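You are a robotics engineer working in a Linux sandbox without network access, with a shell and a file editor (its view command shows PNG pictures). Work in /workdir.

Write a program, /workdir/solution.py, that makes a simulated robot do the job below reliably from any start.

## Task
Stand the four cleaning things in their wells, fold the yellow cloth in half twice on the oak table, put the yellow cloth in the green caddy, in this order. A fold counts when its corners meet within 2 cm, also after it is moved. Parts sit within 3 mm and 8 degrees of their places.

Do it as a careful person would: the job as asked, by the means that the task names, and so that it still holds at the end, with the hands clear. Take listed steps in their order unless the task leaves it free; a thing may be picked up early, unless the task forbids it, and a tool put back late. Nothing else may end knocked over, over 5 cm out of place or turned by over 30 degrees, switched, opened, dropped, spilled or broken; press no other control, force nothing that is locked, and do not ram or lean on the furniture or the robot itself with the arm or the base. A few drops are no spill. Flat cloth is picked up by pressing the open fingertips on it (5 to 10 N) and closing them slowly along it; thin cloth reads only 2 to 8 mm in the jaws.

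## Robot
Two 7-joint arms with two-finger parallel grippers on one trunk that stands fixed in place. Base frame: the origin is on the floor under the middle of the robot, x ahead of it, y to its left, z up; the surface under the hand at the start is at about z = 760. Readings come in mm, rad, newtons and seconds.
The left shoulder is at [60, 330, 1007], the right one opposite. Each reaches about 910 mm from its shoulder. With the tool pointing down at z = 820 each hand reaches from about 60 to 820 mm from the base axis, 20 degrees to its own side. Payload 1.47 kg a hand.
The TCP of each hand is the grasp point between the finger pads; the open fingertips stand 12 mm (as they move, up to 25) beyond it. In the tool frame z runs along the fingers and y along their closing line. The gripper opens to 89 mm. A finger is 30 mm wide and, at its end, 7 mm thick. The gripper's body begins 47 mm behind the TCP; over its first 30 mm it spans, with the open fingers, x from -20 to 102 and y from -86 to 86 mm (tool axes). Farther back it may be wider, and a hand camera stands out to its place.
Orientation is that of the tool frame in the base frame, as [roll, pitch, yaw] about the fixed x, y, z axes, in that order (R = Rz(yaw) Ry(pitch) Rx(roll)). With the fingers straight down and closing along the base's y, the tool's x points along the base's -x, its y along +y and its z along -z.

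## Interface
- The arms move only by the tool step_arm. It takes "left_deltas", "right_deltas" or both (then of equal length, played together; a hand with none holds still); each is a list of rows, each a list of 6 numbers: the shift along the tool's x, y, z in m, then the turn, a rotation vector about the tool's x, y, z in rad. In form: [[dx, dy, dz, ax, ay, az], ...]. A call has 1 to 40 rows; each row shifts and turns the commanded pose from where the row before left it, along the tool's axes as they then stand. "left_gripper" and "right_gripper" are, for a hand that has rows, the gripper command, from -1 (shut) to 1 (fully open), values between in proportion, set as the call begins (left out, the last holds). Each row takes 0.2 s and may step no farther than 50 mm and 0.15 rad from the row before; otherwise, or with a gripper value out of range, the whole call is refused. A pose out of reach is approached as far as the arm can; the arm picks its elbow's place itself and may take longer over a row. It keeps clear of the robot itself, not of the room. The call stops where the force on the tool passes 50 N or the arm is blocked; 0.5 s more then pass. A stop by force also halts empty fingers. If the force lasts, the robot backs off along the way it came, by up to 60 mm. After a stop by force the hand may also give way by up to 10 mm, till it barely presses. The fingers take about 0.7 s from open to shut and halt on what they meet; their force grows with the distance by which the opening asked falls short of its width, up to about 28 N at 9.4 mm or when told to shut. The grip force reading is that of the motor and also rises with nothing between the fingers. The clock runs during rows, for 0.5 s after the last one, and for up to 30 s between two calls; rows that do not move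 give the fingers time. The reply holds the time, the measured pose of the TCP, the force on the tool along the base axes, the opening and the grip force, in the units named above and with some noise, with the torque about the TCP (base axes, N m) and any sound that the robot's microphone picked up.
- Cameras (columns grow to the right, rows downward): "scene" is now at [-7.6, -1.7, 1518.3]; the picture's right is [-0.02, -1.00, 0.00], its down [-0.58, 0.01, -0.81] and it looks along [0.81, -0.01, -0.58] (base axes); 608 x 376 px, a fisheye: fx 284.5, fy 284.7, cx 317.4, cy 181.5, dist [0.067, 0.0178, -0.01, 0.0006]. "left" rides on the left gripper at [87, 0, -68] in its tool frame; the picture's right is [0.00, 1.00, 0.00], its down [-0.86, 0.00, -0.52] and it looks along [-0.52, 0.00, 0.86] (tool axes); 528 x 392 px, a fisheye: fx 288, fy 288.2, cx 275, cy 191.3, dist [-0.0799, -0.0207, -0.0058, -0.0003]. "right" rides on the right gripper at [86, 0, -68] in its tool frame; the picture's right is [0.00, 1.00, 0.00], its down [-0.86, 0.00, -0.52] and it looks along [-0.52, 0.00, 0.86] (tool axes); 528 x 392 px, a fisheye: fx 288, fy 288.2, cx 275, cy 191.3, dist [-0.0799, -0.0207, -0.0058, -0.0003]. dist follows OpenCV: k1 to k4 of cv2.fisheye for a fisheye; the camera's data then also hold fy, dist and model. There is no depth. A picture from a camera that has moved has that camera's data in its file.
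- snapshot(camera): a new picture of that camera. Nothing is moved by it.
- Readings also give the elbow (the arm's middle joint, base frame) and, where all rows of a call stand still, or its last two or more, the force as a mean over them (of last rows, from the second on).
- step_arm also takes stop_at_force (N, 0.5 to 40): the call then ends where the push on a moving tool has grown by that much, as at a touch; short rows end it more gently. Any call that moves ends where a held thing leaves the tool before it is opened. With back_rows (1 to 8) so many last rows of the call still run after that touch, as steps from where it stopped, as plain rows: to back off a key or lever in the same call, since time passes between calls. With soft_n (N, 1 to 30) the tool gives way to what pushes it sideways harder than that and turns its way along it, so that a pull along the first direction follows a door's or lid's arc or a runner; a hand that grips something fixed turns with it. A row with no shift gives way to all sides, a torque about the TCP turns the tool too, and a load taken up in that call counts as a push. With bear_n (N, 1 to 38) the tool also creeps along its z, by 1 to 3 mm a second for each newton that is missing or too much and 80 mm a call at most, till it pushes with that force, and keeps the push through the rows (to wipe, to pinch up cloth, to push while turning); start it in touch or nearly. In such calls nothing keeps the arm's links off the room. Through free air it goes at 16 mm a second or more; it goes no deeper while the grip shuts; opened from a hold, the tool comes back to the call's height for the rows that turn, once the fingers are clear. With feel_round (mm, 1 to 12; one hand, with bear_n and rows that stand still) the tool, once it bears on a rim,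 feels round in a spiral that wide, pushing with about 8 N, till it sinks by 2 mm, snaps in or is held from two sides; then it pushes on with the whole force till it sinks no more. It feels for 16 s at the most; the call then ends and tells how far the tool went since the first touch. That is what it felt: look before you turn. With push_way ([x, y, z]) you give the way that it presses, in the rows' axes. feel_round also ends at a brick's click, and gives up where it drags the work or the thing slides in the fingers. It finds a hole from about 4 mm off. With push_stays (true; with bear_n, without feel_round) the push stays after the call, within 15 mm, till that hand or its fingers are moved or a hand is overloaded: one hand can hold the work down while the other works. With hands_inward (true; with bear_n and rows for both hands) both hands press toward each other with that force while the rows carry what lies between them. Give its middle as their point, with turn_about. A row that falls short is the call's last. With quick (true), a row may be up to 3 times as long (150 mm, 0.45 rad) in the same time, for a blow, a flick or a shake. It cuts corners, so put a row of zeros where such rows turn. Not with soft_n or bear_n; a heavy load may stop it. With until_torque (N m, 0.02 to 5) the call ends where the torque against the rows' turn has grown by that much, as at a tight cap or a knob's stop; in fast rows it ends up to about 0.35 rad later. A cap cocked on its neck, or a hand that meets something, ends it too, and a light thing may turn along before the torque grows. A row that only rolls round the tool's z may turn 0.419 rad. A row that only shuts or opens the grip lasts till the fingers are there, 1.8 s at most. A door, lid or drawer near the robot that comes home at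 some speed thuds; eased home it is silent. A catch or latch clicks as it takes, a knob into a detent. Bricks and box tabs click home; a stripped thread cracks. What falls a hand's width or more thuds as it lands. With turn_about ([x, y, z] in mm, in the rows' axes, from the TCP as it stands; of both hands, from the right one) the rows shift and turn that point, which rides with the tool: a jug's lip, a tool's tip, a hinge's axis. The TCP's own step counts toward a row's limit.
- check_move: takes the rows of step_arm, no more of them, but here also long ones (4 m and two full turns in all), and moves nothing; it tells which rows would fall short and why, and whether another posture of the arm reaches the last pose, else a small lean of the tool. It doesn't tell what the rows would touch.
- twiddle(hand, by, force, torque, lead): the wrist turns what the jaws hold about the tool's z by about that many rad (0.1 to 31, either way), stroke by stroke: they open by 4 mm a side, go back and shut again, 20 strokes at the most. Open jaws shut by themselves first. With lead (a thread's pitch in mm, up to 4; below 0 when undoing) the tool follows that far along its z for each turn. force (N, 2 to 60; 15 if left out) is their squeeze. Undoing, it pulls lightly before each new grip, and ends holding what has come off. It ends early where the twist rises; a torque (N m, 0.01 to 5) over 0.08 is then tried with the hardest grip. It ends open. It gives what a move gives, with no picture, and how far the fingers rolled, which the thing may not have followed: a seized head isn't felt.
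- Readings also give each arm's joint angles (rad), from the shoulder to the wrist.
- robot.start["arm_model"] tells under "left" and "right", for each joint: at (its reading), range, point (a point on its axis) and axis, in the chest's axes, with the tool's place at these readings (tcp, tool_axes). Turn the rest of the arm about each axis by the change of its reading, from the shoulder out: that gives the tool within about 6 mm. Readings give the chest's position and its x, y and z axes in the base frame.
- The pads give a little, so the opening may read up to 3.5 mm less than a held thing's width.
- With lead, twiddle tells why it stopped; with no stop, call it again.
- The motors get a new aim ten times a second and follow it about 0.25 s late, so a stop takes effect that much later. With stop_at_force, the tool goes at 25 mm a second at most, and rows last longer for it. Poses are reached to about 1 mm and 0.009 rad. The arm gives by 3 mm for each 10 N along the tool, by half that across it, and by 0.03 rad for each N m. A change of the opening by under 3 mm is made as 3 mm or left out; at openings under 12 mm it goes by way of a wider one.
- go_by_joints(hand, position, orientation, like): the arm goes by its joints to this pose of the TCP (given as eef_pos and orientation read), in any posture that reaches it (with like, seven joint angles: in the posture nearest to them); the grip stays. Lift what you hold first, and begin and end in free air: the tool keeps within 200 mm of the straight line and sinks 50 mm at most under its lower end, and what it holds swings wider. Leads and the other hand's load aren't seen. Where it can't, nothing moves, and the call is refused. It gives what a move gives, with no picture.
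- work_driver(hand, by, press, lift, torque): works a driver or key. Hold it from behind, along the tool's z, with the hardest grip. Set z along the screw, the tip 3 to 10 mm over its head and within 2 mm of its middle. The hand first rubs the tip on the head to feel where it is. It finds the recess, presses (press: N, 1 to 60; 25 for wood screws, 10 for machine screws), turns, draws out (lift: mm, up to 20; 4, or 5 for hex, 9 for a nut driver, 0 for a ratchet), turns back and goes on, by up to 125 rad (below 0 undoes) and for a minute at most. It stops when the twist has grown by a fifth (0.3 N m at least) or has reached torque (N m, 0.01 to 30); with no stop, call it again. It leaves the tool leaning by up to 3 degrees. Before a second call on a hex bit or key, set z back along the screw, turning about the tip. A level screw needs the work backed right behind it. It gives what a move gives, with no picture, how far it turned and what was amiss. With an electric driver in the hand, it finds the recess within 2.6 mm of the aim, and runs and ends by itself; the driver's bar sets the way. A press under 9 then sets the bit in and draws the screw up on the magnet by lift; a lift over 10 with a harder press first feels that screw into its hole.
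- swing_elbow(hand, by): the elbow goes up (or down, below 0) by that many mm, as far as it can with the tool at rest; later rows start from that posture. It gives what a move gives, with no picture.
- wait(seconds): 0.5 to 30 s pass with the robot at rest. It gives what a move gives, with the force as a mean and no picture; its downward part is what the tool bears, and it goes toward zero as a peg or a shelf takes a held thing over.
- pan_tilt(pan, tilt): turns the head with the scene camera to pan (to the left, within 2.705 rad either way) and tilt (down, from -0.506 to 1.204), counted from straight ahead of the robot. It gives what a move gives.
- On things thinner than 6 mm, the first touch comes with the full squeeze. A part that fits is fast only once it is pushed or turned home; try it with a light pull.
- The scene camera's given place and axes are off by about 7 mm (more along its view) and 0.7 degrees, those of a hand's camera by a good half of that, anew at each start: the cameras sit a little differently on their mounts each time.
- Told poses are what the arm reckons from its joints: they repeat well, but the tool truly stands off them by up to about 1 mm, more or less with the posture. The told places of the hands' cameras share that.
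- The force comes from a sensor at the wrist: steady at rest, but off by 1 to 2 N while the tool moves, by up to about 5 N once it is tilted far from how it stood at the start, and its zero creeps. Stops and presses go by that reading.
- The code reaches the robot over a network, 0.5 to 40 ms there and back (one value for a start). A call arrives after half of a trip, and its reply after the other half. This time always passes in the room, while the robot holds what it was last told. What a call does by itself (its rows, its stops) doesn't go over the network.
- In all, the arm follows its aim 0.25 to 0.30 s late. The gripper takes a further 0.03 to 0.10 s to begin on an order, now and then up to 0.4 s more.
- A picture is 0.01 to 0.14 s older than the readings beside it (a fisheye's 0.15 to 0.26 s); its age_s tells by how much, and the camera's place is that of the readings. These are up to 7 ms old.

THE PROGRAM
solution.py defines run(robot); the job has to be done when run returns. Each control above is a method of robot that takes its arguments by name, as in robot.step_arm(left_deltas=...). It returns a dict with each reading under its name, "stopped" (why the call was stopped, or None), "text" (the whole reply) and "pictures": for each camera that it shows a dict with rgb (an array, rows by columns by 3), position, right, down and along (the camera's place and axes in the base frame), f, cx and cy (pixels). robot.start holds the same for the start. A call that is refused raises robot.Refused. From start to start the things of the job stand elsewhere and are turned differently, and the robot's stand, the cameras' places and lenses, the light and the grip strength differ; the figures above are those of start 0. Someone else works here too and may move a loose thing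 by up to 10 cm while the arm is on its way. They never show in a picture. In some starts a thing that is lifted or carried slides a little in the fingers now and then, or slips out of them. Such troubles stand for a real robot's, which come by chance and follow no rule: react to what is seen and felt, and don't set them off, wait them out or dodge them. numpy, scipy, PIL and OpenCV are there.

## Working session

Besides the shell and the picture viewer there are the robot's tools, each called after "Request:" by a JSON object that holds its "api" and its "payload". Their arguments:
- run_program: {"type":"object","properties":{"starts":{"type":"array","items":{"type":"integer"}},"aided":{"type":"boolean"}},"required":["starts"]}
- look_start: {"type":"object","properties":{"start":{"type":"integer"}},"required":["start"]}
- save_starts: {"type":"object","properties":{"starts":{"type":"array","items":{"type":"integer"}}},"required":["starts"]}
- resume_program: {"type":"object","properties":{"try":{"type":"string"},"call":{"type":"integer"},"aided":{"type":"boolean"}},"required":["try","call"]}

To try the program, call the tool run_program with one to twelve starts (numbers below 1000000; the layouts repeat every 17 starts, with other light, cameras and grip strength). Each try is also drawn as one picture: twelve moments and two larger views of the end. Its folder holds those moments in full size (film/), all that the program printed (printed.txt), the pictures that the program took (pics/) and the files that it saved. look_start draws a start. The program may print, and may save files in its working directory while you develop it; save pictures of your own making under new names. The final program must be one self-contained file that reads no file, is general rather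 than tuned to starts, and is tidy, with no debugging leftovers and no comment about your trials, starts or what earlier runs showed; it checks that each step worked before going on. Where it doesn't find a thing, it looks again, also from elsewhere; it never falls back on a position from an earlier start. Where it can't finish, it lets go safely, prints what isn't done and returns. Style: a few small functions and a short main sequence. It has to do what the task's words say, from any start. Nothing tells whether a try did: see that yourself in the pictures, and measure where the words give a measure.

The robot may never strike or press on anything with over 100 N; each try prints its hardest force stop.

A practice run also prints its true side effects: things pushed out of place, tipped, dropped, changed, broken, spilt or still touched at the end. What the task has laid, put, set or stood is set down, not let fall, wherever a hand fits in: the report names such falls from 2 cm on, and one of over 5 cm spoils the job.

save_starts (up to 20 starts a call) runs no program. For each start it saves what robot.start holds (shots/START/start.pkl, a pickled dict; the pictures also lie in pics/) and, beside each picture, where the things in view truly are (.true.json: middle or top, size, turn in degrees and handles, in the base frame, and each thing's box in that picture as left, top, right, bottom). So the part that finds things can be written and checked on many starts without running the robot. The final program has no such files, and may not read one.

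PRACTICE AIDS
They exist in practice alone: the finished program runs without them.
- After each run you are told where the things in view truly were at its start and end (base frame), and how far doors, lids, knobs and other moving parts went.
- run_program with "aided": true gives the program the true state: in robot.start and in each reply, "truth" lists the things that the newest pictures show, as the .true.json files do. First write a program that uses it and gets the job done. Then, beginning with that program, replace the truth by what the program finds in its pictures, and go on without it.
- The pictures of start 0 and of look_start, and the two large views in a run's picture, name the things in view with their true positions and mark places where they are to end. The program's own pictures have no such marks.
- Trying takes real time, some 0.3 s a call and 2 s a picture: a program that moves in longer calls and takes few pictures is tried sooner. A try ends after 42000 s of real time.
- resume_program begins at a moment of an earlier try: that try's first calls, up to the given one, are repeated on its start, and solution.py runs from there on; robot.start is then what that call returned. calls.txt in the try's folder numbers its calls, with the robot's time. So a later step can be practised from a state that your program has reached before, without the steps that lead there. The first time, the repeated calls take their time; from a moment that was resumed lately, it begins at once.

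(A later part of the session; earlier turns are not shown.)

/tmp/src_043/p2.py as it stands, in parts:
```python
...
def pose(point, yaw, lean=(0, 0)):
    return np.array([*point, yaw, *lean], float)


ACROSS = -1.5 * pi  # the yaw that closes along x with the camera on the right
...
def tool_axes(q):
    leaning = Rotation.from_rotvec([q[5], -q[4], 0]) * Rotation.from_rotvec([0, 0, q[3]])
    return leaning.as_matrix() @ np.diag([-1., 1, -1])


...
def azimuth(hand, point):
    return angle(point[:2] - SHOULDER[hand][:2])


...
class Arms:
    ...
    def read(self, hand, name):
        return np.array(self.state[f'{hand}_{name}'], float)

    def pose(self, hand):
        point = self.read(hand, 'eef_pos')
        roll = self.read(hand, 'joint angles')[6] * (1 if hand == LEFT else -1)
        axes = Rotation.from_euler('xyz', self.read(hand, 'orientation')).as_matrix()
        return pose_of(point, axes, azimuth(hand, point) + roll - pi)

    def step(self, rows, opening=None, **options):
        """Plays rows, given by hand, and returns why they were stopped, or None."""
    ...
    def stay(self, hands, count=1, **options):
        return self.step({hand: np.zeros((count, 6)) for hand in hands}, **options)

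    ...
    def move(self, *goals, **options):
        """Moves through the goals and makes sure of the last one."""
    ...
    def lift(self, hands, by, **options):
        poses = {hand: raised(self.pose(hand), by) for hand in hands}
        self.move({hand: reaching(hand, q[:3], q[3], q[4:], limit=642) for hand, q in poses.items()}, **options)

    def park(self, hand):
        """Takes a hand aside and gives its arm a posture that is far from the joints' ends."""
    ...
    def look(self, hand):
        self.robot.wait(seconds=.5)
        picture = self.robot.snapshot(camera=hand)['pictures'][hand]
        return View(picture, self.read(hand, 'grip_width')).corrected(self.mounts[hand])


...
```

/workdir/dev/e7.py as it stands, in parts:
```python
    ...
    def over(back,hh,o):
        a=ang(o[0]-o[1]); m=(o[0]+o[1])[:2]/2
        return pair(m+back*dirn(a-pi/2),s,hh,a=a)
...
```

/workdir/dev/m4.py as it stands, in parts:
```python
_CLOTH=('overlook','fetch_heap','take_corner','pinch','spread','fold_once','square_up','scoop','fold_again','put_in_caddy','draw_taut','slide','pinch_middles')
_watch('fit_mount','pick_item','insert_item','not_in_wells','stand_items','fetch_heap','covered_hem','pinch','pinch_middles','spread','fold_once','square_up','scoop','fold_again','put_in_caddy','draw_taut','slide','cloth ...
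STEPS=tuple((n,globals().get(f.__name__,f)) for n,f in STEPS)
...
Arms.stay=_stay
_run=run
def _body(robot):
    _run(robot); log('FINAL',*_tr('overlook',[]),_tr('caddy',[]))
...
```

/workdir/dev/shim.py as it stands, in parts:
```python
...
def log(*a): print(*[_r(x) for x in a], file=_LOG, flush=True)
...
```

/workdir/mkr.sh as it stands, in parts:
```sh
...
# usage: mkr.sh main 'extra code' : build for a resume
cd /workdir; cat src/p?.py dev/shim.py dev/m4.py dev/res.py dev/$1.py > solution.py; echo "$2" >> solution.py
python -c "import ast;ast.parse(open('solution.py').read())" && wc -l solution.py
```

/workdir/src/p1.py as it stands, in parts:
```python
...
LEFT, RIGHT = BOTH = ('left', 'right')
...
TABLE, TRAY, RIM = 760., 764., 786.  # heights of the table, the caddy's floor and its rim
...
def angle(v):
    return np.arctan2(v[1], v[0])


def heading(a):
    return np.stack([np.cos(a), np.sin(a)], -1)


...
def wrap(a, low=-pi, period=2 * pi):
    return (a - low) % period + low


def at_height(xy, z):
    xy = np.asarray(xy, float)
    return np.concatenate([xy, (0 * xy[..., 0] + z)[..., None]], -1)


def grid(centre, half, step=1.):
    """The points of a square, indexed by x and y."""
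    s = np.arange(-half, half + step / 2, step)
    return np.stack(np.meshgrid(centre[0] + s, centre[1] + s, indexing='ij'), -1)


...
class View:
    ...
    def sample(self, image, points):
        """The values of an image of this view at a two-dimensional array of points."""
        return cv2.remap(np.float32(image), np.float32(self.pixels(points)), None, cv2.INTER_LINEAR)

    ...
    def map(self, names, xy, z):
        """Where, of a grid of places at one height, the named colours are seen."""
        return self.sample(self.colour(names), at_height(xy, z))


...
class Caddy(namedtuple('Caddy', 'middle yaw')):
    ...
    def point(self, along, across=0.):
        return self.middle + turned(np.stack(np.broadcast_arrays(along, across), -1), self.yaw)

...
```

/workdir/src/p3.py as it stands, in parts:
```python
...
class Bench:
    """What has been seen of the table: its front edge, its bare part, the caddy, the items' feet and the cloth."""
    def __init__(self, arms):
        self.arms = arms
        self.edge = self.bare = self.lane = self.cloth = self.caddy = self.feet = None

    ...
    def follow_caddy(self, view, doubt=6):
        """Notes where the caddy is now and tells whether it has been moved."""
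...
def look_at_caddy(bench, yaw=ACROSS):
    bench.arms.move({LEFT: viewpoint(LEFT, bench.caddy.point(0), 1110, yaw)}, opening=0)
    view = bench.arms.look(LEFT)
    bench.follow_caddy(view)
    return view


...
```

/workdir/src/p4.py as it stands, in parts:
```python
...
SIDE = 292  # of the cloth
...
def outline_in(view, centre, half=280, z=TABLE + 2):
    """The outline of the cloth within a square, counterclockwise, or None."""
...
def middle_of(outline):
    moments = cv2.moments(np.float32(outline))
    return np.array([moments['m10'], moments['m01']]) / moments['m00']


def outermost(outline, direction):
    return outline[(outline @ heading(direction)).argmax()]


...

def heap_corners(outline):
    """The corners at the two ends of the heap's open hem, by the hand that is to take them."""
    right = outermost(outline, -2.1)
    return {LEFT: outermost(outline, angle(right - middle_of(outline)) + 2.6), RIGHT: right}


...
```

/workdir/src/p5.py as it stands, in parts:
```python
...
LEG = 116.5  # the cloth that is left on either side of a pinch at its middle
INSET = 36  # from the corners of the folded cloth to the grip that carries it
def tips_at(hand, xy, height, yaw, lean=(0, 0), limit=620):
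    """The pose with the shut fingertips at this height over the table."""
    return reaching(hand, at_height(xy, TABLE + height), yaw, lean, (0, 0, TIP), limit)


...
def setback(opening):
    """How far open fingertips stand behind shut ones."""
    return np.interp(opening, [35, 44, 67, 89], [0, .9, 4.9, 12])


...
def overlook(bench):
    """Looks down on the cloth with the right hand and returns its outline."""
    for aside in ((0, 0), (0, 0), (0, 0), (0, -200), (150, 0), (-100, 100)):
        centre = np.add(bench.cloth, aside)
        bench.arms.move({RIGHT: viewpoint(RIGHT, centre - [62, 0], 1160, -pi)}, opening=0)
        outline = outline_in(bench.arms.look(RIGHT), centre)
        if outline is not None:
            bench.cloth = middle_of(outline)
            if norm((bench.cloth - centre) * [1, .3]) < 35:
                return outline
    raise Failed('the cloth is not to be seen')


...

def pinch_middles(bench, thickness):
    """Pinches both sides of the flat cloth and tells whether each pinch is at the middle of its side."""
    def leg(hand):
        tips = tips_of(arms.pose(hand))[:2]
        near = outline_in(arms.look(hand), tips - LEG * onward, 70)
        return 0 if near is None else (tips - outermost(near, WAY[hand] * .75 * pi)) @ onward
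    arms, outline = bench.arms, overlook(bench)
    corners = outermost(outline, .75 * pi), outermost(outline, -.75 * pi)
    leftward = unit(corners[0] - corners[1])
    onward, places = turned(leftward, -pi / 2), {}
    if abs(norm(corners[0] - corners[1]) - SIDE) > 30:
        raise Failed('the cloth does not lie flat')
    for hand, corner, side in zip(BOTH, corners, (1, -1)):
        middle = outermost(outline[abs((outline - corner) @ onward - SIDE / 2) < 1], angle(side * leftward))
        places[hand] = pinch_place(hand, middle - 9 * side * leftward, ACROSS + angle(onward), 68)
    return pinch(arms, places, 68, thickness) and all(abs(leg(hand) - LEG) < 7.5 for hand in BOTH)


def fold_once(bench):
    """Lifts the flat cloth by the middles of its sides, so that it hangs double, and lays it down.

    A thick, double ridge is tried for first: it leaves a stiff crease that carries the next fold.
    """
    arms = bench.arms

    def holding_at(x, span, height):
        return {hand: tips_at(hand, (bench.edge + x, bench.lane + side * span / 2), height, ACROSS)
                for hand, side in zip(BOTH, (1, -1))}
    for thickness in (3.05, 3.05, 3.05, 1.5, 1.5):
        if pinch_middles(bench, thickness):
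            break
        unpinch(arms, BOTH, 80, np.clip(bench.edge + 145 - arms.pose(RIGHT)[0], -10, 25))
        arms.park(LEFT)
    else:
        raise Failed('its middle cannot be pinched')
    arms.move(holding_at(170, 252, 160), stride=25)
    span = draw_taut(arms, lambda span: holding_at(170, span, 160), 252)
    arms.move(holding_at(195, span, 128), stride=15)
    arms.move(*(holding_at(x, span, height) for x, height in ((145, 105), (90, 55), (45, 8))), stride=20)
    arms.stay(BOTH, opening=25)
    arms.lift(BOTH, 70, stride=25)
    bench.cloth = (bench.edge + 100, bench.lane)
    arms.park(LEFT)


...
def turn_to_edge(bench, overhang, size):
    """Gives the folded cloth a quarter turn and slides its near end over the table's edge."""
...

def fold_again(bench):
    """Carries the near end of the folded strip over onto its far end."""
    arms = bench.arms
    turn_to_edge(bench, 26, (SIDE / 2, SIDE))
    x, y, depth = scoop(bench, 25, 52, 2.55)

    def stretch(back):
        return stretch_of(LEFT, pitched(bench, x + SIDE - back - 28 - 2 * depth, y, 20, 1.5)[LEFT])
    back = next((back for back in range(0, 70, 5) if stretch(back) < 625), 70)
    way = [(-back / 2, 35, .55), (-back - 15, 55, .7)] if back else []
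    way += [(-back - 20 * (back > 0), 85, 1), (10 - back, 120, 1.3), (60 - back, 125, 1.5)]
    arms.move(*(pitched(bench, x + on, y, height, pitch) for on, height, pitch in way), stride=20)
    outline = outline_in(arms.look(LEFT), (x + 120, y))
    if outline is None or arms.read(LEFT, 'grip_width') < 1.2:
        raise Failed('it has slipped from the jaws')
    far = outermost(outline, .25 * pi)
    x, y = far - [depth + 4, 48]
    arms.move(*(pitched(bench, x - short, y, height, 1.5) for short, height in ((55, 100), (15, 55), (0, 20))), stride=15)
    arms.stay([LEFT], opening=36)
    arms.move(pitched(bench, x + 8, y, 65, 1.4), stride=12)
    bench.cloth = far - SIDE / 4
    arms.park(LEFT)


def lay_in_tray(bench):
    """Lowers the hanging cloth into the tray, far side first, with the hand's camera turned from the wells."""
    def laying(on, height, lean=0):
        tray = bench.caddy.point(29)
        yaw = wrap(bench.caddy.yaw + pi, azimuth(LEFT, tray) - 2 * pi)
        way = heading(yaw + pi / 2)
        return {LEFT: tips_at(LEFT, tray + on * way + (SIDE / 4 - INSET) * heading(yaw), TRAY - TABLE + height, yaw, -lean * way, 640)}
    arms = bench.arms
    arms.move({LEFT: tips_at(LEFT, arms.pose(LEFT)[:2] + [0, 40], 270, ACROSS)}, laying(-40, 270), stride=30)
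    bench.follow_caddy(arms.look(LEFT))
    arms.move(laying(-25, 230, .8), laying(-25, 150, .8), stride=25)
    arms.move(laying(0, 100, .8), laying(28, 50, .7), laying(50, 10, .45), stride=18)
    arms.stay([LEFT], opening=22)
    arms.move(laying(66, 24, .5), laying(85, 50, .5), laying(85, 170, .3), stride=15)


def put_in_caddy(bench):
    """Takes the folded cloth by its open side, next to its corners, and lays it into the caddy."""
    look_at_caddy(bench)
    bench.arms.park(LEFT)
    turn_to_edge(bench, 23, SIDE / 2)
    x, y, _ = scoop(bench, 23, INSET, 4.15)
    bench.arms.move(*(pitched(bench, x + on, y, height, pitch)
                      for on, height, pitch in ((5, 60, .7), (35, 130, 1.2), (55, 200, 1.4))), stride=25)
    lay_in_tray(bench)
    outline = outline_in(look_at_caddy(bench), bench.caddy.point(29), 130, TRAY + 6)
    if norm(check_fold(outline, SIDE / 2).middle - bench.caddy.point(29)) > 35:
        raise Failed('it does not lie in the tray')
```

```bash
cd /workdir && cp -r src /tmp/src_pre050 && python - <<'E'
import re
p=open('src/p5.py').read()
def sub(a,b):
    global p
    assert p.count(a)==1,(p.count(a),a); p=p.replace(a,b)
sub("""        outline = outline_in(bench.arms.look(RIGHT), centre)
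        if outline is not None:
            bench.cloth""","""        bench.view = bench.arms.look(RIGHT)
        outline = outline_in(bench.view, centre)
        if outline is not None:
            bench.cloth""")
sub("def pinch_middles(bench, thickness):","def pinch_middles(bench, thickness, slack):")
sub("- LEG) < 7.5 for","- LEG) < slack for")
sub("""    for thickness in (3.05, 3.05, 3.05, 1.5, 1.5):
        if pinch_middles(bench, thickness):""","""    for thickness, slack in 3 * [(3.05, 5.5)] + 2 * [(1.5, 7.5)]:
        if pinch_middles(bench, thickness, slack):""")
sub("far - [depth + 4, 48]","far - [depth + 4, 54]")
sub("""def fold_again(bench):""",'''def smooth_flap(bench):
    """Turns back a flap that lies on the folded cloth: one finger pins the cloth, the other one opens into the flap."""
    arms, way = bench.arms, heading(-1.08)
    for inward in ((92, 62), (100, 52)):
        outline = overlook(bench)
        if not has_flap(bench.view, outline):
            return
        start = outermost(outline, .25 * pi) - inward
        arms.move(*({RIGHT: tips_at(RIGHT, start, height, angle(way) - pi / 2)} for height in (60, 10)))
        arms.stay([RIGHT], 6, bear_n=3)
        for opening in range(11, 89, 11):
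            shift = at_height(5.5 * way, setback(opening - 11) - setback(opening)) @ tool_axes(arms.pose(RIGHT))
            arms.step({RIGHT: [[*shift / 1000, 0, 0, 0], [0] * 6]}, opening=opening, bear_n=3)
        arms.lift([RIGHT], 60, stride=25)


def fold_again(bench):''')
sub("""    bench.cloth = far - SIDE / 4
    arms.park(LEFT)
""","""    bench.cloth = far - SIDE / 4
    arms.park(LEFT)
    smooth_flap(bench)
""")
a=p.index('def lay_in_tray'); b=p.index('def put_in_caddy')
p=p[:a]+'''def lay_in_tray(bench):
    """Lowers the hanging cloth into the tray and lays it down, turned over, so that it cannot curl under."""
    def laying(on, height, lean):
        way = heading(yaw - pi / 2)
        return {LEFT: tips_at(LEFT, tray + on * way + (SIDE / 4 - INSET) * heading(yaw), TRAY - TABLE + height, yaw, -lean * way, 640)}
    arms = bench.arms
    arms.move({LEFT: tips_at(LEFT, arms.pose(LEFT)[:2] + [0, 40], 285, ACROSS)}, stride=30)
    bench.follow_caddy(arms.look(LEFT))
    tray = bench.caddy.point(29)
    yaw = wrap(bench.caddy.yaw, azimuth(LEFT, tray) - pi - .4, pi)
    arms.move(laying(-66, 280, 0), laying(-66, 150, .1), stride=30)
    arms.move(laying(-66, 128, .2), laying(-33, 100, .4), laying(-2, 68, .5), laying(27, 36, .45), laying(48, 11, .35), stride=18)
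    arms.stay([LEFT], opening=22)
    arms.move(laying(62, 26, .35), laying(74, 55, .35), laying(74, 170, .2), stride=15)


'''+p[b:]
sub("""    look_at_caddy(bench)
    bench.arms.park(LEFT)
    turn_to_edge(bench, 23""","""    turn_to_edge(bench, 23""")
sub("""    outline = outline_in(look_at_caddy(bench), bench""","""    outline = outline_in(look_at_caddy(bench), bench""")
open('src/p5.py','w').write(p)
p=open('src/p4.py').read()
sub("def heap_corners(outline):",'''def has_flap(view, outline):
    """Tells by the shadows within the folded cloth's outline whether a part of it lies turned over."""
    xy = grid(middle_of(outline), 80)
    shade = np.log(cv2.GaussianBlur(view.sample(view.rgb.sum(2), at_height(xy, TABLE + 8)), (0, 0), 1.5) + 1)
    within = cv2.erode(np.uint8(view.map('yellow', xy, TABLE + 2) > .5), np.ones((41, 41)), borderValue=0)
    return np.sum(np.hypot(*np.gradient(shade)) * within > .042) > 300


def heap_corners(outline):''')
open('src/p4.py','w').write(p)
p=open('src/p3.py').read()
sub("self.cloth = self.caddy = self.feet = None","self.cloth = self.view = self.caddy = self.feet = None")
open('src/p3.py','w').write(p)
p=open('dev/m4.py').read()
sub("'check_fold','let_go')","'check_fold','let_go','has_flap','smooth_flap')")
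sub("'slide','pinch_middles')\n","'slide','pinch_middles','smooth_flap')\n")
sub("_run=run\n","""_fc=Bench.follow_caddy
def _follow(self,*a):
    r=_fc(self,*a); t=_T.get('green caddy')
    if t and (r or self.view is not None): log('   follow',r,self.caddy.middle-t['centre'][:2],wrap(self.caddy.yaw-np.radians(t['yaw'])))
    return r
Bench.follow_caddy=_follow
_run=run
""")
open('dev/m4.py','w').write(p)
E
./mk.sh m4
```

```text
1210 solution.py
```

Request:
{"api": "run_program", "payload": {"starts": [69,70,72,73,76,77,78,79,80,81,82,84], "aided": true}}

```text
start 69: the program ran to its end; ended at 350 s after 220 calls; force stops 0; side effects: none; picture: runs/050_start69/film.png
truly, at the start (base frame, mm): green caddy middle [561.0, 137.0, 773.0], turned 74.0 degrees; screen spray middle [745.0, 388.0, 818.0], turned -130.0 degrees; alcohol bottle middle [471.0, 366.0, 805.0], turned 39.0 degrees; swab tube middle [521.0, 478.0, 804.0], turned 45.0 degrees; lens brush middle [592.0, 329.0, 805.0], turned -108.0 degrees; yellow cloth middle [640.0, -189.0, 777.0], its own corners [[630.0, -119.0, 775.0], [603.0, -195.0, 761.0], [634.0, -328.0, 761.0], [720.0, -107.0, 761.0]], 31% lying open; green caddy top [569.0, 165.0, 764.0], turned 74.0 degrees; fan tester switch middle [755.0, 58.0, 788.0], turned to -9.0 degrees (shut -9.0, open 9.0); fan tester middle [790.0, 50.0, 776.0], turned -90.0 degrees
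truly, at the end (base frame, mm): green caddy middle [562.0, 136.0, 773.0], turned 74.0 degrees; screen spray middle [473.0, 64.0, 822.0], turned -168.0 degrees; alcohol bottle middle [525.0, 49.0, 809.0], turned 20.0 degrees; swab tube middle [572.0, 36.0, 808.0], turned 6.0 degrees; lens brush middle [611.0, 24.0, 809.0], turned -129.0 degrees; yellow cloth middle [574.0, 161.0, 773.0], its own corners [[493.0, 116.0, 765.0], [500.0, 117.0, 772.0], [490.0, 115.0, 768.0], [491.0, 115.0, 766.0]], 23% lying open; oak table top [970.0, -320.0, 760.0], turned -90.0 degrees; green caddy top [570.0, 164.0, 764.0], turned 74.0 degrees; cover screw middle [615.0, -638.0, 799.0], turned -94.0 degrees; cover screw middle [655.0, -641.0, 799.0], turned -94.0 degrees; brick cover middle [630.0, -715.0, 797.0], turned -94.0 degrees; cross screwdriver middle [505.0, -730.0, 775.0], turned -88.0 degrees; grey power brick middle [630.0, -715.0, 777.0], turned -94.0 degrees; cover screw middle [605.0, -789.0, 799.0], turned -94.0 degrees; mains connector middle [765.0, 174.0, 767.0], turned 0.0 degrees; fan tester switch middle [755.0, 58.0, 788.0], turned to -9.0 degrees (shut -9.0, open 9.0)
truly, parts that move: fan tester switch turns from -9 (shut) to 9 (open) degrees: -9 at the start, -9 to -9 on the way, -9 at the end; current dial turns from 0 (shut) to 240 (open) degrees: -0 at the start, -0 to -0 on the way, -0 at the end; load switch turns from -9 (shut) to 9 (open) degrees: -9 at the start, -9 to -9 on the way, -9 at the end; quiet fan rotor turns from 0 (shut) to 360 (open) degrees: 0 at the start, 0 to 0 on the way, 0 at the end
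Done.

start 70: the program ran to its end; ended at 391 s after 254 calls; force stops 0; side effects: none; picture: runs/050_start70/film.png
truly, at the start (base frame, mm): green caddy middle [591.0, 18.0, 773.0], turned -105.0 degrees; screen spray middle [544.0, 333.0, 818.0], turned 149.0 degrees; alcohol bottle middle [539.0, 224.0, 805.0], turned -149.0 degrees; swab tube middle [726.0, 286.0, 804.0], turned 84.0 degrees; lens brush middle [788.0, 270.0, 805.0], turned -53.0 degrees; yellow cloth middle [547.0, -363.0, 775.0], its own corners [[544.0, -278.0, 767.0], [511.0, -359.0, 761.0], [529.0, -490.0, 761.0], [638.0, -295.0, 761.0]], 29% lying open; green caddy top [584.0, -10.0, 764.0], turned -105.0 degrees; fan tester switch middle [755.0, -92.0, 788.0], turned to -9.0 degrees (shut -9.0, open 9.0)
truly, at the end (base frame, mm): green caddy middle [593.0, 17.0, 773.0], turned -105.0 degrees; screen spray middle [682.0, 89.0, 822.0], turned 128.0 degrees; alcohol bottle middle [629.0, 104.0, 809.0], turned -115.0 degrees; swab tube middle [583.0, 118.0, 808.0], turned 74.0 degrees; lens brush middle [543.0, 129.0, 809.0], turned -97.0 degrees; yellow cloth middle [586.0, -23.0, 771.0], its own corners [[496.0, -55.0, 765.0], [506.0, -48.0, 773.0], [493.0, -54.0, 772.0], [497.0, -58.0, 769.0]], 23% lying open; oak table top [970.0, -470.0, 760.0], turned -90.0 degrees; green caddy top [585.0, -11.0, 764.0], turned -105.0 degrees; mains connector middle [765.0, 23.0, 767.0], turned 0.0 degrees; cover screw middle [615.0, -788.0, 799.0], turned -94.0 degrees; fan tester switch middle [755.0, -92.0, 788.0], turned to -9.0 degrees (shut -9.0, open 9.0); cover screw middle [655.0, -791.0, 799.0], turned -94.0 degrees; parts dish middle [765.0, -640.0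, 770.0], turned -90.0 degrees; fan tester middle [790.0, -100.0, 776.0], turned -90.0 degrees; load switch middle [879.0, 31.0, 818.0], turned to -9.0 degrees (shut -9.0, open 9.0); current dial middle [877.0, -27.0, 825.0], turned to -0.0 degrees (shut 0.0, open 240.0)
truly, parts that move: fan tester switch turns from -9 (shut) to 9 (open) degrees: -9 at the start, -9 to -9 on the way, -9 at the end; load switch turns from -9 (shut) to 9 (open) degrees: -9 at the start, -9 to -9 on the way, -9 at the end; current dial turns from 0 (shut) to 240 (open) degrees: -0 at the start, -0 to -0 on the way, -0 at the end; power block switch turns from -9 (shut) to 9 (open) degrees: -9 at the start, -9 to -9 on the way, -9 at the end
Done.

start 72: the program ran to its end; ended at 372 s after 230 calls; force stops 0; side effects: none; picture: runs/050_start72/film.png
truly, at the start (base frame, mm): green caddy middle [454.0, 161.0, 773.0], turned -90.0 degrees; screen spray middle [701.0, 235.0, 818.0], turned 43.0 degrees; alcohol bottle middle [397.0, 371.0, 805.0], turned -63.0 degrees; swab tube middle [456.0, 377.0, 804.0], turned -136.0 degrees; lens brush middle [696.0, 388.0, 805.0], turned -99.0 degrees; yellow cloth middle [474.0, -270.0, 777.0], its own corners [[504.0, -208.0, 761.0], [432.0, -256.0, 761.0], [405.0, -385.0, 761.0], [579.0, -250.0, 761.0]], 27% lying open; green caddy top [454.0, 132.0, 764.0], turned -90.0 degrees; fan tester switch middle [655.0, 8.0, 788.0], turned to -9.0 degrees (shut -9.0, open 9.0); fan tester middle [690.0, 0.0, 776.0], turned -90.0 degrees; fan tester battery middle [732.0, 0.0, 771.0], turned -90.0 degrees; mains connector middle [665.0, 124.0, 767.0], turned 0.0 degrees; current dial middle [777.0, 73.0,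 825.0], turned to -0.0 degrees (shut 0.0, open 240.0)
truly, at the end (base frame, mm): green caddy middle [456.0, 160.0, 773.0], turned -91.0 degrees; screen spray middle [524.0, 254.0, 822.0], turned 51.0 degrees; alcohol bottle middle [469.0, 254.0, 809.0], turned -105.0 degrees; swab tube middle [421.0, 255.0, 808.0], turned -148.0 degrees; lens brush middle [379.0, 255.0, 809.0], turned -143.0 degrees; yellow cloth middle [457.0, 113.0, 778.0], its own corners [[377.0, 69.0, 774.0], [392.0, 75.0, 779.0], [384.0, 62.0, 780.0], [382.0, 65.0, 777.0]], 16% lying open; green caddy top [456.0, 131.0, 764.0], turned -91.0 degrees; cover screw middle [515.0, -688.0, 799.0], turned -94.0 degrees; cover screw middle [555.0, -691.0, 799.0], turned -94.0 degrees; parts dish middle [665.0, -540.0, 770.0], turned -90.0 degrees; brick cover middle [530.0, -765.0, 797.0], turned -94.0 degrees; grey power brick middle [530.0, -765.0, 777.0], turned -94.0 degrees; mains connector middle [665.0, 124.0, 767.0], turned 0.0 degrees; cross screwdriver middle [405.0, -780.0, 775.0], turned -88.0 degrees; case screw middle [759.0, -392.0, 802.0], turned -62.0 degrees; cover screw middle [505.0, -839.0, 799.0], turned -94.0 degrees
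truly, parts that move: fan tester switch turns from -9 (shut) to 9 (open) degrees: -9 at the start, -9 to -9 on the way, -9 at the end; current dial turns from 0 (shut) to 240 (open) degrees: -0 at the start, -0 to -0 on the way, -0 at the end; load switch turns from -9 (shut) to 9 (open) degrees: -9 at the start, -9 to -9 on the way, -9 at the end; power block switch turns from -9 (shut) to 9 (open) degrees: -9 at the start, -9 to -9 on the way, -9 at the end
Done.

start 73: the program ran to its end; ended at 358 s after 213 calls; force stops 0; side effects: none; picture: runs/050_start73/film.png
truly, at the start (base frame, mm): green caddy middle [532.0, 247.0, 773.0], turned -172.0 degrees; screen spray middle [577.0, 442.0, 818.0], turned 170.0 degrees; alcohol bottle middle [724.0, 472.0, 805.0], turned -3.0 degrees; swab tube middle [482.0, 467.0, 804.0], turned 84.0 degrees; lens brush middle [716.0, 394.0, 805.0], turned -84.0 degrees; yellow cloth middle [547.0, -99.0, 777.0], its own corners [[581.0, -36.0, 768.0], [516.0, -81.0, 761.0], [515.0, -222.0, 761.0], [649.0, -79.0, 762.0]], 25% lying open; green caddy top [503.0, 243.0, 764.0], turned -172.0 degrees; fan tester switch middle [705.0, 58.0, 788.0], turned to -9.0 degrees (shut -9.0, open 9.0); fan tester middle [741.0, 50.0, 776.0], turned -90.0 degrees; mains connector middle [715.0, 173.0, 767.0], turned 0.0 degrees; fan tester battery middle [782.0, 50.0, 771.0], turned -90.0 degrees
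truly, at the end (base frame, mm): green caddy middle [532.0, 247.0, 773.0], turned -172.0 degrees; screen spray middle [635.0, 194.0, 822.0], turned 76.0 degrees; alcohol bottle middle [628.0, 249.0, 809.0], turned -92.0 degrees; swab tube middle [621.0, 296.0, 808.0], turned -115.0 degrees; lens brush middle [615.0, 336.0, 809.0], turned -36.0 degrees; yellow cloth middle [499.0, 239.0, 772.0], its own corners [[421.0, 294.0, 767.0], [432.0, 291.0, 772.0], [421.0, 300.0, 773.0], [420.0, 294.0, 769.0]], 23% lying open; green caddy top [504.0, 243.0, 764.0], turned -172.0 degrees; cover screw middle [565.0, -638.0, 799.0], turned -94.0 degrees; cover screw middle [605.0, -641.0, 799.0], turned -94.0 degrees; brick cover middle [580.0, -715.0, 797.0], turned -94.0 degrees; grey power brick middle [580.0, -715.0, 777.0], turned -94.0 degrees; cross screwdriver middle [455.0, -730.0, 775.0], turned -88.0 degrees; parts dish middle [715.0, -490.0, 770.0], turned -90.0 degrees; cover screw middle [555.0, -790.0, 799.0], turned -94.0 degrees; cover screw middle [594.0, -792.0, 799.0], turned -94.0 degrees; mains connector middle [715.0, 173.0, 767.0], turned 0.0 degrees
truly, parts that move: fan tester switch turns from -9 (shut) to 9 (open) degrees: -9 at the start, -9 to -9 on the way, -9 at the end; load switch turns from -9 (shut) to 9 (open) degrees: -9 at the start, -9 to -9 on the way, -9 at the end; current dial turns from 0 (shut) to 240 (open) degrees: -0 at the start, -0 to -0 on the way, -0 at the end; power block switch turns from -9 (shut) to 9 (open) degrees: -9 at the start, -9 to -9 on the way, -9 at the end; quiet fan rotor turns from 0 (shut) to 360 (open) degrees: 0 at the start, 0 to 0 on the way, 0 at the end; blower rotor turns from 0 (shut) to 360 (open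) degrees: 0 at the start, 0 to 0 on the way, 0 at the end
Done.

start 76: the program ran to its end; ended at 455 s after 274 calls; force stops 0; side effects: none; picture: runs/050_start76/film.png
truly, at the start (base frame, mm): green caddy middle [640.0, 100.0, 773.0], turned -86.0 degrees; screen spray middle [625.0, 379.0, 818.0], turned 126.0 degrees; alcohol bottle middle [735.0, 457.0, 805.0], turned -103.0 degrees; swab tube middle [537.0, 500.0, 804.0], turned 22.0 degrees; lens brush middle [742.0, 324.0, 805.0], turned -67.0 degrees; yellow cloth middle [684.0, -161.0, 776.0], its own corners [[696.0, -92.0, 765.0], [648.0, -161.0, 761.0], [686.0, -289.0, 767.0], [781.0, -112.0, 761.0]], 25% lying open; green caddy top [642.0, 71.0, 764.0], turned -86.0 degrees
truly, at the end (base frame, mm): green caddy middle [641.0, 99.0, 773.0], turned -86.0 degrees; screen spray middle [701.0, 197.0, 822.0], turned 127.0 degrees; alcohol bottle middle [646.0, 193.0, 809.0], turned -110.0 degrees; swab tube middle [598.0, 191.0, 808.0], turned 11.0 degrees; lens brush middle [558.0, 188.0, 809.0], turned -82.0 degrees; yellow cloth middle [640.0, 64.0, 773.0], its own corners [[582.0, -11.0, 768.0], [585.0, -7.0, 772.0], [576.0, -15.0, 774.0], [583.0, -13.0, 770.0]], 24% lying open; oak table top [1020.0, -320.0, 760.0], turned -90.0 degrees; green caddy top [643.0, 70.0, 764.0], turned -86.0 degrees; cover screw middle [665.0, -638.0, 799.0], turned -94.0 degrees; cover screw middle [705.0, -641.0, 799.0], turned -94.0 degrees; cross screwdriver middle [555.0, -730.0, 775.0], turned -88.0 degrees; brick cover middle [680.0, -715.0, 797.0], turned -94.0 degrees; fan tester switch middle [805.0, 58.0, 788.0], turned to -9.0 degrees (shut -9.0, open 9.0); mains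 connector middle [815.0, 173.0, 767.0], turned 0.0 degrees; grey power brick middle [680.0, -715.0, 777.0], turned -94.0 degrees; fan tester middle [841.0, 50.0, 776.0], turned -90.0 degrees
truly, parts that move: fan tester switch turns from -9 (shut) to 9 (open) degrees: -9 at the start, -9 to -9 on the way, -9 at the end; current dial turns from 0 (shut) to 240 (open) degrees: -0 at the start, -0 to -0 on the way, -0 at the end; load switch turns from -9 (shut) to 9 (open) degrees: -9 at the start, -9 to -9 on the way, -9 at the end; quiet fan rotor turns from 0 (shut) to 360 (open) degrees: 0 at the start, 0 to 0 on the way, 0 at the end
Done.

start 77: the program ran to its end; ended at 361 s after 232 calls; force stops 0; side effects: none; picture: runs/050_start77/film.png
truly, at the start (base frame, mm): green caddy middle [589.0, 88.0, 773.0], turned -104.0 degrees; screen spray middle [508.0, 404.0, 818.0], turned 110.0 degrees; alcohol bottle middle [564.0, 286.0, 805.0], turned -66.0 degrees; swab tube middle [493.0, 274.0, 804.0], turned 23.0 degrees; lens brush middle [748.0, 409.0, 805.0], turned -86.0 degrees; yellow cloth middle [632.0, -227.0, 776.0], its own corners [[601.0, -157.0, 761.0], [595.0, -242.0, 761.0], [652.0, -354.0, 775.0], [689.0, -143.0, 761.0]], 26% lying open; green caddy top [582.0, 60.0, 764.0], turned -104.0 degrees
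truly, at the end (base frame, mm): green caddy middle [591.0, 88.0, 773.0], turned -104.0 degrees; screen spray middle [678.0, 163.0, 822.0], turned 85.0 degrees; alcohol bottle middle [625.0, 176.0, 809.0], turned -26.0 degrees; swab tube middle [578.0, 189.0, 808.0], turned 32.0 degrees; lens brush middle [539.0, 199.0, 809.0], turned -151.0 degrees; yellow cloth middle [580.0, 58.0, 774.0], its own corners [[500.0, 13.0, 770.0], [510.0, 5.0, 773.0], [500.0, 2.0, 775.0], [502.0, 10.0, 771.0]], 24% lying open; oak table top [970.0, -370.0, 760.0], turned -90.0 degrees; green caddy top [583.0, 60.0, 764.0], turned -104.0 degrees; cover screw middle [615.0, -688.0, 799.0], turned -94.0 degrees; cover screw middle [655.0, -691.0, 799.0], turned -94.0 degrees; brick cover middle [630.0, -765.0, 797.0], turned -94.0 degrees; mains connector middle [765.0, 123.0, 767.0], turned 0.0 degrees; fan tester switch middle [755.0, 8.0, 788.0], turned to -9.0 degrees (shut -9.0, open 9.0); cross screwdriver middle [505.0, -780.0, 775.0], turned -88.0 degrees; grey power brick middle [630.0, -765.0, 777.0], turned -94.0 degrees; parts dish middle [765.0, -540.0, 770.0], turned -90.0 degrees
truly, parts that move: fan tester switch turns from -9 (shut) to 9 (open) degrees: -9 at the start, -9 to -9 on the way, -9 at the end; current dial turns from 0 (shut) to 240 (open) degrees: -0 at the start, -0 to -0 on the way, -0 at the end; load switch turns from -9 (shut) to 9 (open) degrees: -9 at the start, -9 to -9 on the way, -9 at the end; quiet fan rotor turns from 0 (shut) to 360 (open) degrees: 0 at the start, 0 to 0 on the way, 0 at the end
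Done.

start 78: the program ran to its end; ended at 341 s after 205 calls; force stops 0; side effects: none; picture: runs/050_start78/film.png
truly, at the start (base frame, mm): green caddy middle [552.0, 147.0, 773.0], turned -91.0 degrees; screen spray middle [728.0, 434.0, 818.0], turned 142.0 degrees; alcohol bottle middle [712.0, 151.0, 805.0], turned 37.0 degrees; swab tube middle [567.0, 342.0, 804.0], turned -79.0 degrees; lens brush middle [691.0, 222.0, 805.0], turned -98.0 degrees; yellow cloth middle [577.0, -186.0, 776.0], its own corners [[580.0, -130.0, 769.0], [535.0, -189.0, 761.0], [580.0, -310.0, 761.0], [661.0, -107.0, 761.0]], 27% lying open; green caddy top [551.0, 118.0, 764.0], turned -91.0 degrees; fan tester switch middle [755.0, 8.0, 788.0], turned to -9.0 degrees (shut -9.0, open 9.0); fan tester middle [790.0, 0.0, 776.0], turned -90.0 degrees
truly, at the end (base frame, mm): green caddy middle [553.0, 147.0, 773.0], turned -91.0 degrees; screen spray middle [621.0, 240.0, 822.0], turned 132.0 degrees; alcohol bottle middle [565.0, 241.0, 809.0], turned 51.0 degrees; swab tube middle [517.0, 242.0, 808.0], turned -83.0 degrees; lens brush middle [477.0, 242.0, 809.0], turned 175.0 degrees; yellow cloth middle [561.0, 94.0, 779.0], its own corners [[492.0, 46.0, 765.0], [494.0, 54.0, 776.0], [483.0, 46.0, 769.0], [489.0, 46.0, 767.0]], 17% lying open; oak table top [970.0, -370.0, 760.0], turned -90.0 degrees; green caddy top [552.0, 118.0, 764.0], turned -91.0 degrees; cover screw middle [615.0, -688.0, 799.0], turned -94.0 degrees; cover screw middle [655.0, -691.0, 799.0], turned -94.0 degrees; brick cover middle [630.0, -765.0, 797.0], turned -94.0 degrees; cross screwdriver middle [505.0, -780.0, 775.0], turned -88.0 degrees; grey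 power brick middle [630.0, -765.0, 777.0], turned -94.0 degrees; parts dish middle [765.0, -540.0, 770.0], turned -90.0 degrees; mains connector middle [765.0, 124.0, 767.0], turned 0.0 degrees; cover screw middle [605.0, -839.0, 799.0], turned -94.0 degrees
truly, parts that move: fan tester switch turns from -9 (shut) to 9 (open) degrees: -9 at the start, -9 to -9 on the way, -9 at the end; load switch turns from -9 (shut) to 9 (open) degrees: -9 at the start, -9 to -9 on the way, -9 at the end; current dial turns from 0 (shut) to 240 (open) degrees: -0 at the start, -0 to -0 on the way, -0 at the end
Done.

start 79: the program ran to its end; ended at 374 s after 245 calls; force stops 0; side effects: none; picture: runs/050_start79/film.png
truly, at the start (base frame, mm): green caddy middle [575.0, 162.0, 773.0], turned 114.0 degrees; screen spray middle [506.0, 408.0, 818.0], turned -118.0 degrees; alcohol bottle middle [600.0, 359.0, 805.0], turned -151.0 degrees; swab tube middle [781.0, 446.0, 804.0], turned 82.0 degrees; lens brush middle [683.0, 392.0, 805.0], turned -90.0 degrees; yellow cloth middle [594.0, -161.0, 776.0], its own corners [[600.0, -96.0, 771.0], [562.0, -157.0, 761.0], [595.0, -280.0, 761.0], [678.0, -93.0, 761.0]], 25% lying open; green caddy top [563.0, 188.0, 764.0], turned 114.0 degrees
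truly, at the end (base frame, mm): green caddy middle [575.0, 162.0, 773.0], turned 114.0 degrees; screen spray middle [554.0, 49.0, 822.0], turned -157.0 degrees; alcohol bottle middle [603.0, 72.0, 809.0], turned -110.0 degrees; swab tube middle [647.0, 92.0, 808.0], turned 94.0 degrees; lens brush middle [685.0, 109.0, 809.0], turned -73.0 degrees; yellow cloth middle [584.0, -209.0, 763.0], its own corners [[429.0, -74.0, 763.0], [476.0, -357.0, 763.0], [717.0, -355.0, 761.0], [719.0, -61.0, 761.0]], 92% lying open; oak table top [970.0, -370.0, 760.0], turned -90.0 degrees; green caddy top [563.0, 188.0, 764.0], turned 114.0 degrees; parts dish middle [765.0, -540.0, 770.0], turned -90.0 degrees; base cover middle [891.0, -319.0, 800.0], turned -94.0 degrees; power brick middle [891.0, -325.0, 780.0], turned -94.0 degrees; fan tester switch middle [755.0, 8.0, 788.0], turned to -9.0 degrees (shut -9.0, open 9.0); mains connector middle [765.0, 123.0, 767.0], turned 0.0 degrees; fan tester middle [790.0, 0.0, 776.0], turned -90.0 degrees; cross screwdriver middle [953.0, -211.0, 773.0], turned -29.0 degrees; blower rotor middle [977.0, -348.0, 772.0], turned to 0.0 degrees (shut 0.0, open 360.0)
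truly, parts that move: fan tester switch turns from -9 (shut) to 9 (open) degrees: -9 at the start, -9 to -9 on the way, -9 at the end; current dial turns from 0 (shut) to 240 (open) degrees: -0 at the start, -0 to -0 on the way, -0 at the end; load switch turns from -9 (shut) to 9 (open) degrees: -9 at the start, -9 to -9 on the way, -9 at the end; power block switch turns from -9 (shut) to 9 (open) degrees: -9 at the start, -9 to -9 on the way, -9 at the end; blower rotor turns from 0 (shut) to 360 (open) degrees: 0 at the start, 0 to 0 on the way, 0 at the end
Not done: the first fold, the second fold, putting the cloth in the caddy (its middle cannot be pinched).

start 80: the program ran to its end; ended at 395 s after 257 calls; force stops 0; side effects: none; picture: runs/050_start80/film.png
truly, at the start (base frame, mm): green caddy middle [568.0, -21.0, 773.0], turned -81.0 degrees; screen spray middle [751.0, 321.0, 818.0], turned 107.0 degrees; alcohol bottle middle [546.0, 352.0, 805.0], turned 34.0 degrees; swab tube middle [536.0, 206.0, 804.0], turned 127.0 degrees; lens brush middle [669.0, 215.0, 805.0], turned -100.0 degrees; yellow cloth middle [608.0, -329.0, 776.0], its own corners [[602.0, -260.0, 770.0], [571.0, -327.0, 761.0], [608.0, -451.0, 764.0], [700.0, -263.0, 761.0]], 27% lying open; green caddy top [573.0, -50.0, 764.0], turned -81.0 degrees
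truly, at the end (base frame, mm): green caddy middle [570.0, -22.0, 773.0], turned -81.0 degrees; screen spray middle [621.0, 81.0, 822.0], turned 119.0 degrees; alcohol bottle middle [566.0, 73.0, 809.0], turned 39.0 degrees; swab tube middle [519.0, 65.0, 808.0], turned 147.0 degrees; lens brush middle [478.0, 58.0, 809.0], turned -106.0 degrees; yellow cloth middle [579.0, -344.0, 764.0], its own corners [[454.0, -202.0, 761.0], [468.0, -491.0, 762.0], [672.0, -475.0, 761.0], [693.0, -190.0, 761.0]], 82% lying open; green caddy top [575.0, -51.0, 764.0], turned -81.0 degrees; parts dish middle [765.0, -590.0, 770.0], turned -90.0 degrees; base cover middle [891.0, -369.0, 800.0], turned -94.0 degrees; power brick middle [891.0, -375.0, 780.0], turned -94.0 degrees; mains connector middle [765.0, 73.0, 767.0], turned 0.0 degrees; brick cover middle [630.0, -815.0, 797.0], turned -94.0 degrees; fan tester switch middle [755.0, -42.0, 788.0], turned to -9.0 degrees (shut -9.0, open 9.0); grey power brick middle [630.0, -815.0, 777.0], turned -94.0 degrees; cross screwdriver middle [505.0, -830.0, 775.0], turned -88.0 degrees; fan tester middle [790.0, -50.0, 776.0], turned -90.0 degrees
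truly, parts that move: current dial turns from 0 (shut) to 240 (open) degrees: -0 at the start, -0 to -0 on the way, -0 at the end; load switch turns from -9 (shut) to 9 (open) degrees: -9 at the start, -9 to -9 on the way, -9 at the end; fan tester switch turns from -9 (shut) to 9 (open) degrees: -9 at the start, -9 to -9 on the way, -9 at the end; power block switch turns from -9 (shut) to 9 (open) degrees: -9 at the start, -9 to -9 on the way, -9 at the end; blower rotor turns from 0 (shut) to 360 (open) degrees: 0 at the start, 0 to 0 on the way, 0 at the end
Not done: the first fold, the second fold, putting the cloth in the caddy (its middle cannot be pinched).

start 81: the program ran to its end; ended at 522 s after 311 calls; force stops 0; side effects: none; picture: runs/050_start81/film.png
truly, at the start (base frame, mm): green caddy middle [546.0, 8.0, 773.0], turned -89.0 degrees; screen spray middle [439.0, 278.0, 818.0], turned 171.0 degrees; alcohol bottle middle [774.0, 129.0, 805.0], turned 175.0 degrees; swab tube middle [584.0, 246.0, 804.0], turned 39.0 degrees; lens brush middle [687.0, 153.0, 805.0], turned -61.0 degrees; yellow cloth middle [590.0, -317.0, 776.0], its own corners [[612.0, -248.0, 761.0], [553.0, -302.0, 761.0], [550.0, -438.0, 761.0], [698.0, -287.0, 761.0]], 27% lying open; green caddy top [546.0, -21.0, 764.0], turned -89.0 degrees; fan tester switch middle [705.0, -92.0, 788.0], turned to -9.0 degrees (shut -9.0, open 9.0); fan tester middle [740.0, -100.0, 776.0], turned -90.0 degrees
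truly, at the end (base frame, mm): green caddy middle [546.0, 8.0, 773.0], turned -89.0 degrees; screen spray middle [612.0, 103.0, 822.0], turned 173.0 degrees; alcohol bottle middle [555.0, 102.0, 809.0], turned -168.0 degrees; swab tube middle [508.0, 100.0, 808.0], turned 51.0 degrees; lens brush middle [467.0, 100.0, 809.0], turned 63.0 degrees; yellow cloth middle [547.0, -39.0, 770.0], its own corners [[480.0, -105.0, 765.0], [468.0, -89.0, 773.0], [468.0, -102.0, 768.0], [479.0, -104.0, 766.0]], 25% lying open; oak table top [920.0, -470.0, 760.0], turned -90.0 degrees; green caddy top [547.0, -21.0, 764.0], turned -89.0 degrees; mains connector middle [715.0, 23.0, 767.0], turned 0.0 degrees; parts dish middle [715.0, -640.0, 770.0], turned -90.0 degrees; cover screw middle [565.0, -788.0, 799.0], turned -94.0 degrees; cover screw middle [605.0, -791.0, 799.0], turned -94.0 degrees; fan tester switch middle [705.0, -92.0, 788.0], turned to -9.0 degrees (shut -9.0, open 9.0); fan tester middle [740.0, -100.0, 776.0], turned -90.0 degrees; load switch middle [829.0, 31.0, 818.0], turned to -9.0 degrees (shut -9.0, open 9.0); current dial middle [827.0, -27.0, 825.0], turned to -0.0 degrees (shut 0.0, open 240.0)
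truly, parts that move: fan tester switch turns from -9 (shut) to 9 (open) degrees: -9 at the start, -9 to -9 on the way, -9 at the end; load switch turns from -9 (shut) to 9 (open) degrees: -9 at the start, -9 to -9 on the way, -9 at the end; current dial turns from 0 (shut) to 240 (open) degrees: -0 at the start, -0 to -0 on the way, -0 at the end; quiet fan rotor turns from 0 (shut) to 360 (open) degrees: 0 at the start, 0 to 0 on the way, 0 at the end
Done.

start 82: the program ran to its end; ended at 420 s after 261 calls; force stops 0; side effects: none; picture: runs/050_start82/film.png
truly, at the start (base frame, mm): green caddy middle [554.0, 6.0, 773.0], turned 180.0 degrees; screen spray middle [444.0, 238.0, 818.0], turned 29.0 degrees; alcohol bottle middle [561.0, 195.0, 805.0], turned -46.0 degrees; swab tube middle [701.0, 206.0, 804.0], turned 26.0 degrees; lens brush middle [645.0, 172.0, 805.0], turned -75.0 degrees; yellow cloth middle [550.0, -303.0, 774.0], its own corners [[583.0, -238.0, 767.0], [514.0, -280.0, 761.0], [488.0, -410.0, 761.0], [656.0, -278.0, 761.0]], 28% lying open; green caddy top [525.0, 6.0, 764.0], turned 180.0 degrees; fan tester switch middle [705.0, -142.0, 788.0], turned to -9.0 degrees (shut -9.0, open 9.0); fan tester middle [740.0, -150.0, 776.0], turned -90.0 degrees; fan tester battery middle [782.0, -150.0, 771.0], turned -90.0 degrees; cross screwdriver middle [903.0, -361.0, 773.0], turned -29.0 degrees; base cover middle [841.0, -469.0, 800.0], turned -94.0 degrees; mains connector middle [715.0, -27.0, 767.0], turned 0.0 degrees; power brick middle [841.0, -475.0, 780.0], turned -94.0 degrees; load switch middle [829.0, -19.0, 818.0], turned to -9.0 degrees (shut -9.0, open 9.0); quiet fan middle [919.0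, -274.0, 765.0], turned 93.0 degrees
truly, at the end (base frame, mm): green caddy middle [555.0, 5.0, 773.0], turned 179.0 degrees; screen spray middle [649.0, -62.0, 822.0], turned -42.0 degrees; alcohol bottle middle [649.0, -6.0, 809.0], turned -121.0 degrees; swab tube middle [650.0, 41.0, 808.0], turned -49.0 degrees; lens brush middle [650.0, 83.0, 809.0], turned 55.0 degrees; yellow cloth middle [519.0, 11.0, 774.0], its own corners [[461.0, 85.0, 766.0], [469.0, 77.0, 772.0], [463.0, 88.0, 770.0], [461.0, 86.0, 768.0]], 23% lying open; oak table top [920.0, -520.0, 760.0], turned -90.0 degrees; green caddy top [526.0, 6.0, 764.0], turned 179.0 degrees; mains connector middle [715.0, -27.0, 767.0], turned 0.0 degrees; parts dish middle [715.0, -690.0, 770.0], turned -90.0 degrees; fan tester switch middle [705.0, -142.0, 788.0], turned to -9.0 degrees (shut -9.0, open 9.0); cover screw middle [565.0, -838.0, 799.0], turned -94.0 degrees; load switch middle [829.0, -19.0, 818.0], turned to -9.0 degrees (shut -9.0, open 9.0); cover screw middle [605.0, -841.0, 799.0], turned -94.0 degrees; current dial middle [827.0, -77.0, 825.0], turned to -0.0 degrees (shut 0.0, open 240.0); fan tester middle [740.0, -150.0, 776.0], turned -90.0 degrees
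truly, parts that move: fan tester switch turns from -9 (shut) to 9 (open) degrees: -9 at the start, -9 to -9 on the way, -9 at the end; load switch turns from -9 (shut) to 9 (open) degrees: -9 at the start, -9 to -9 on the way, -9 at the end; current dial turns from 0 (shut) to 240 (open) degrees: -0 at the start, -0 to -0 on the way, -0 at the end; power block switch turns from -9 (shut) to 9 (open) degrees: -9 at the start, -9 to -9 on the way, -9 at the end; quiet fan rotor turns from 0 (shut) to 360 (open) degrees: 0 at the start, 0 to 0 on the way, 0 at the end
Done.

start 84: the program ran to its end; ended at 224 s after 149 calls; force stops 2, the hardest at 63 N; side effects: none; picture: runs/050_start84/film.png
truly, at the start (base frame, mm): green caddy middle [585.0, 153.0, 773.0], turned -90.0 degrees; screen spray middle [722.0, 419.0, 818.0], turned 24.0 degrees; alcohol bottle middle [572.0, 388.0, 805.0], turned 172.0 degrees; swab tube middle [737.0, 303.0, 804.0], turned 143.0 degrees; lens brush middle [657.0, 381.0, 805.0], turned -113.0 degrees; yellow cloth middle [564.0, -162.0, 775.0], its own corners [[593.0, -96.0, 765.0], [531.0, -148.0, 761.0], [517.0, -283.0, 761.0], [671.0, -125.0, 761.0]], 29% lying open; green caddy top [585.0, 124.0, 764.0], turned -90.0 degrees; fan tester switch middle [755.0, 8.0, 788.0], turned to -9.0 degrees (shut -9.0, open 9.0); fan tester middle [790.0, 0.0, 776.0], turned -90.0 degrees
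truly, at the end (base frame, mm): green caddy middle [587.0, 153.0, 773.0], turned -90.0 degrees; screen spray middle [654.0, 246.0, 822.0], turned 16.0 degrees; alcohol bottle middle [598.0, 247.0, 809.0], turned 165.0 degrees; swab tube middle [551.0, 247.0, 808.0], turned 171.0 degrees; lens brush middle [509.0, 247.0, 809.0], turned 7.0 degrees; yellow cloth middle [564.0, -162.0, 775.0], its own corners [[593.0, -96.0, 765.0], [531.0, -148.0, 761.0], [517.0, -283.0, 761.0], [671.0, -125.0, 761.0]], 29% lying open; green caddy top [586.0, 124.0, 764.0], turned -90.0 degrees; cover screw middle [615.0, -688.0, 799.0], turned -94.0 degrees; cover screw middle [655.0, -691.0, 799.0], turned -94.0 degrees; mains connector middle [765.0, 123.0, 767.0], turned 0.0 degrees; brick cover middle [630.0, -765.0, 797.0], turned -94.0 degrees; cross screwdriver middle [505.0, -780.0, 775.0], turned -88.0 degrees; grey power brick middle [630.0, -765.0, 777.0], turned -94.0 degrees; parts dish middle [765.0, -540.0, 770.0], turned -90.0 degrees; fan tester switch middle [755.0, 8.0, 788.0], turned to -9.0 degrees (shut -9.0, open 9.0); cover screw middle [605.0, -840.0, 799.0], turned -94.0 degrees
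truly, parts that move: fan tester switch turns from -9 (shut) to 9 (open) degrees: -9 at the start, -9 to -9 on the way, -9 at the end; current dial turns from 0 (shut) to 240 (open) degrees: -0 at the start, -0 to -0 on the way, -0 at the end; load switch turns from -9 (shut) to 9 (open) degrees: -9 at the start, -9 to -9 on the way, -9 at the end
Not done: standing the cleaning things in their wells, spreading the cloth, the first fold, the second fold, putting the cloth in the caddy (the alcohol bottle cannot be picked up).
```

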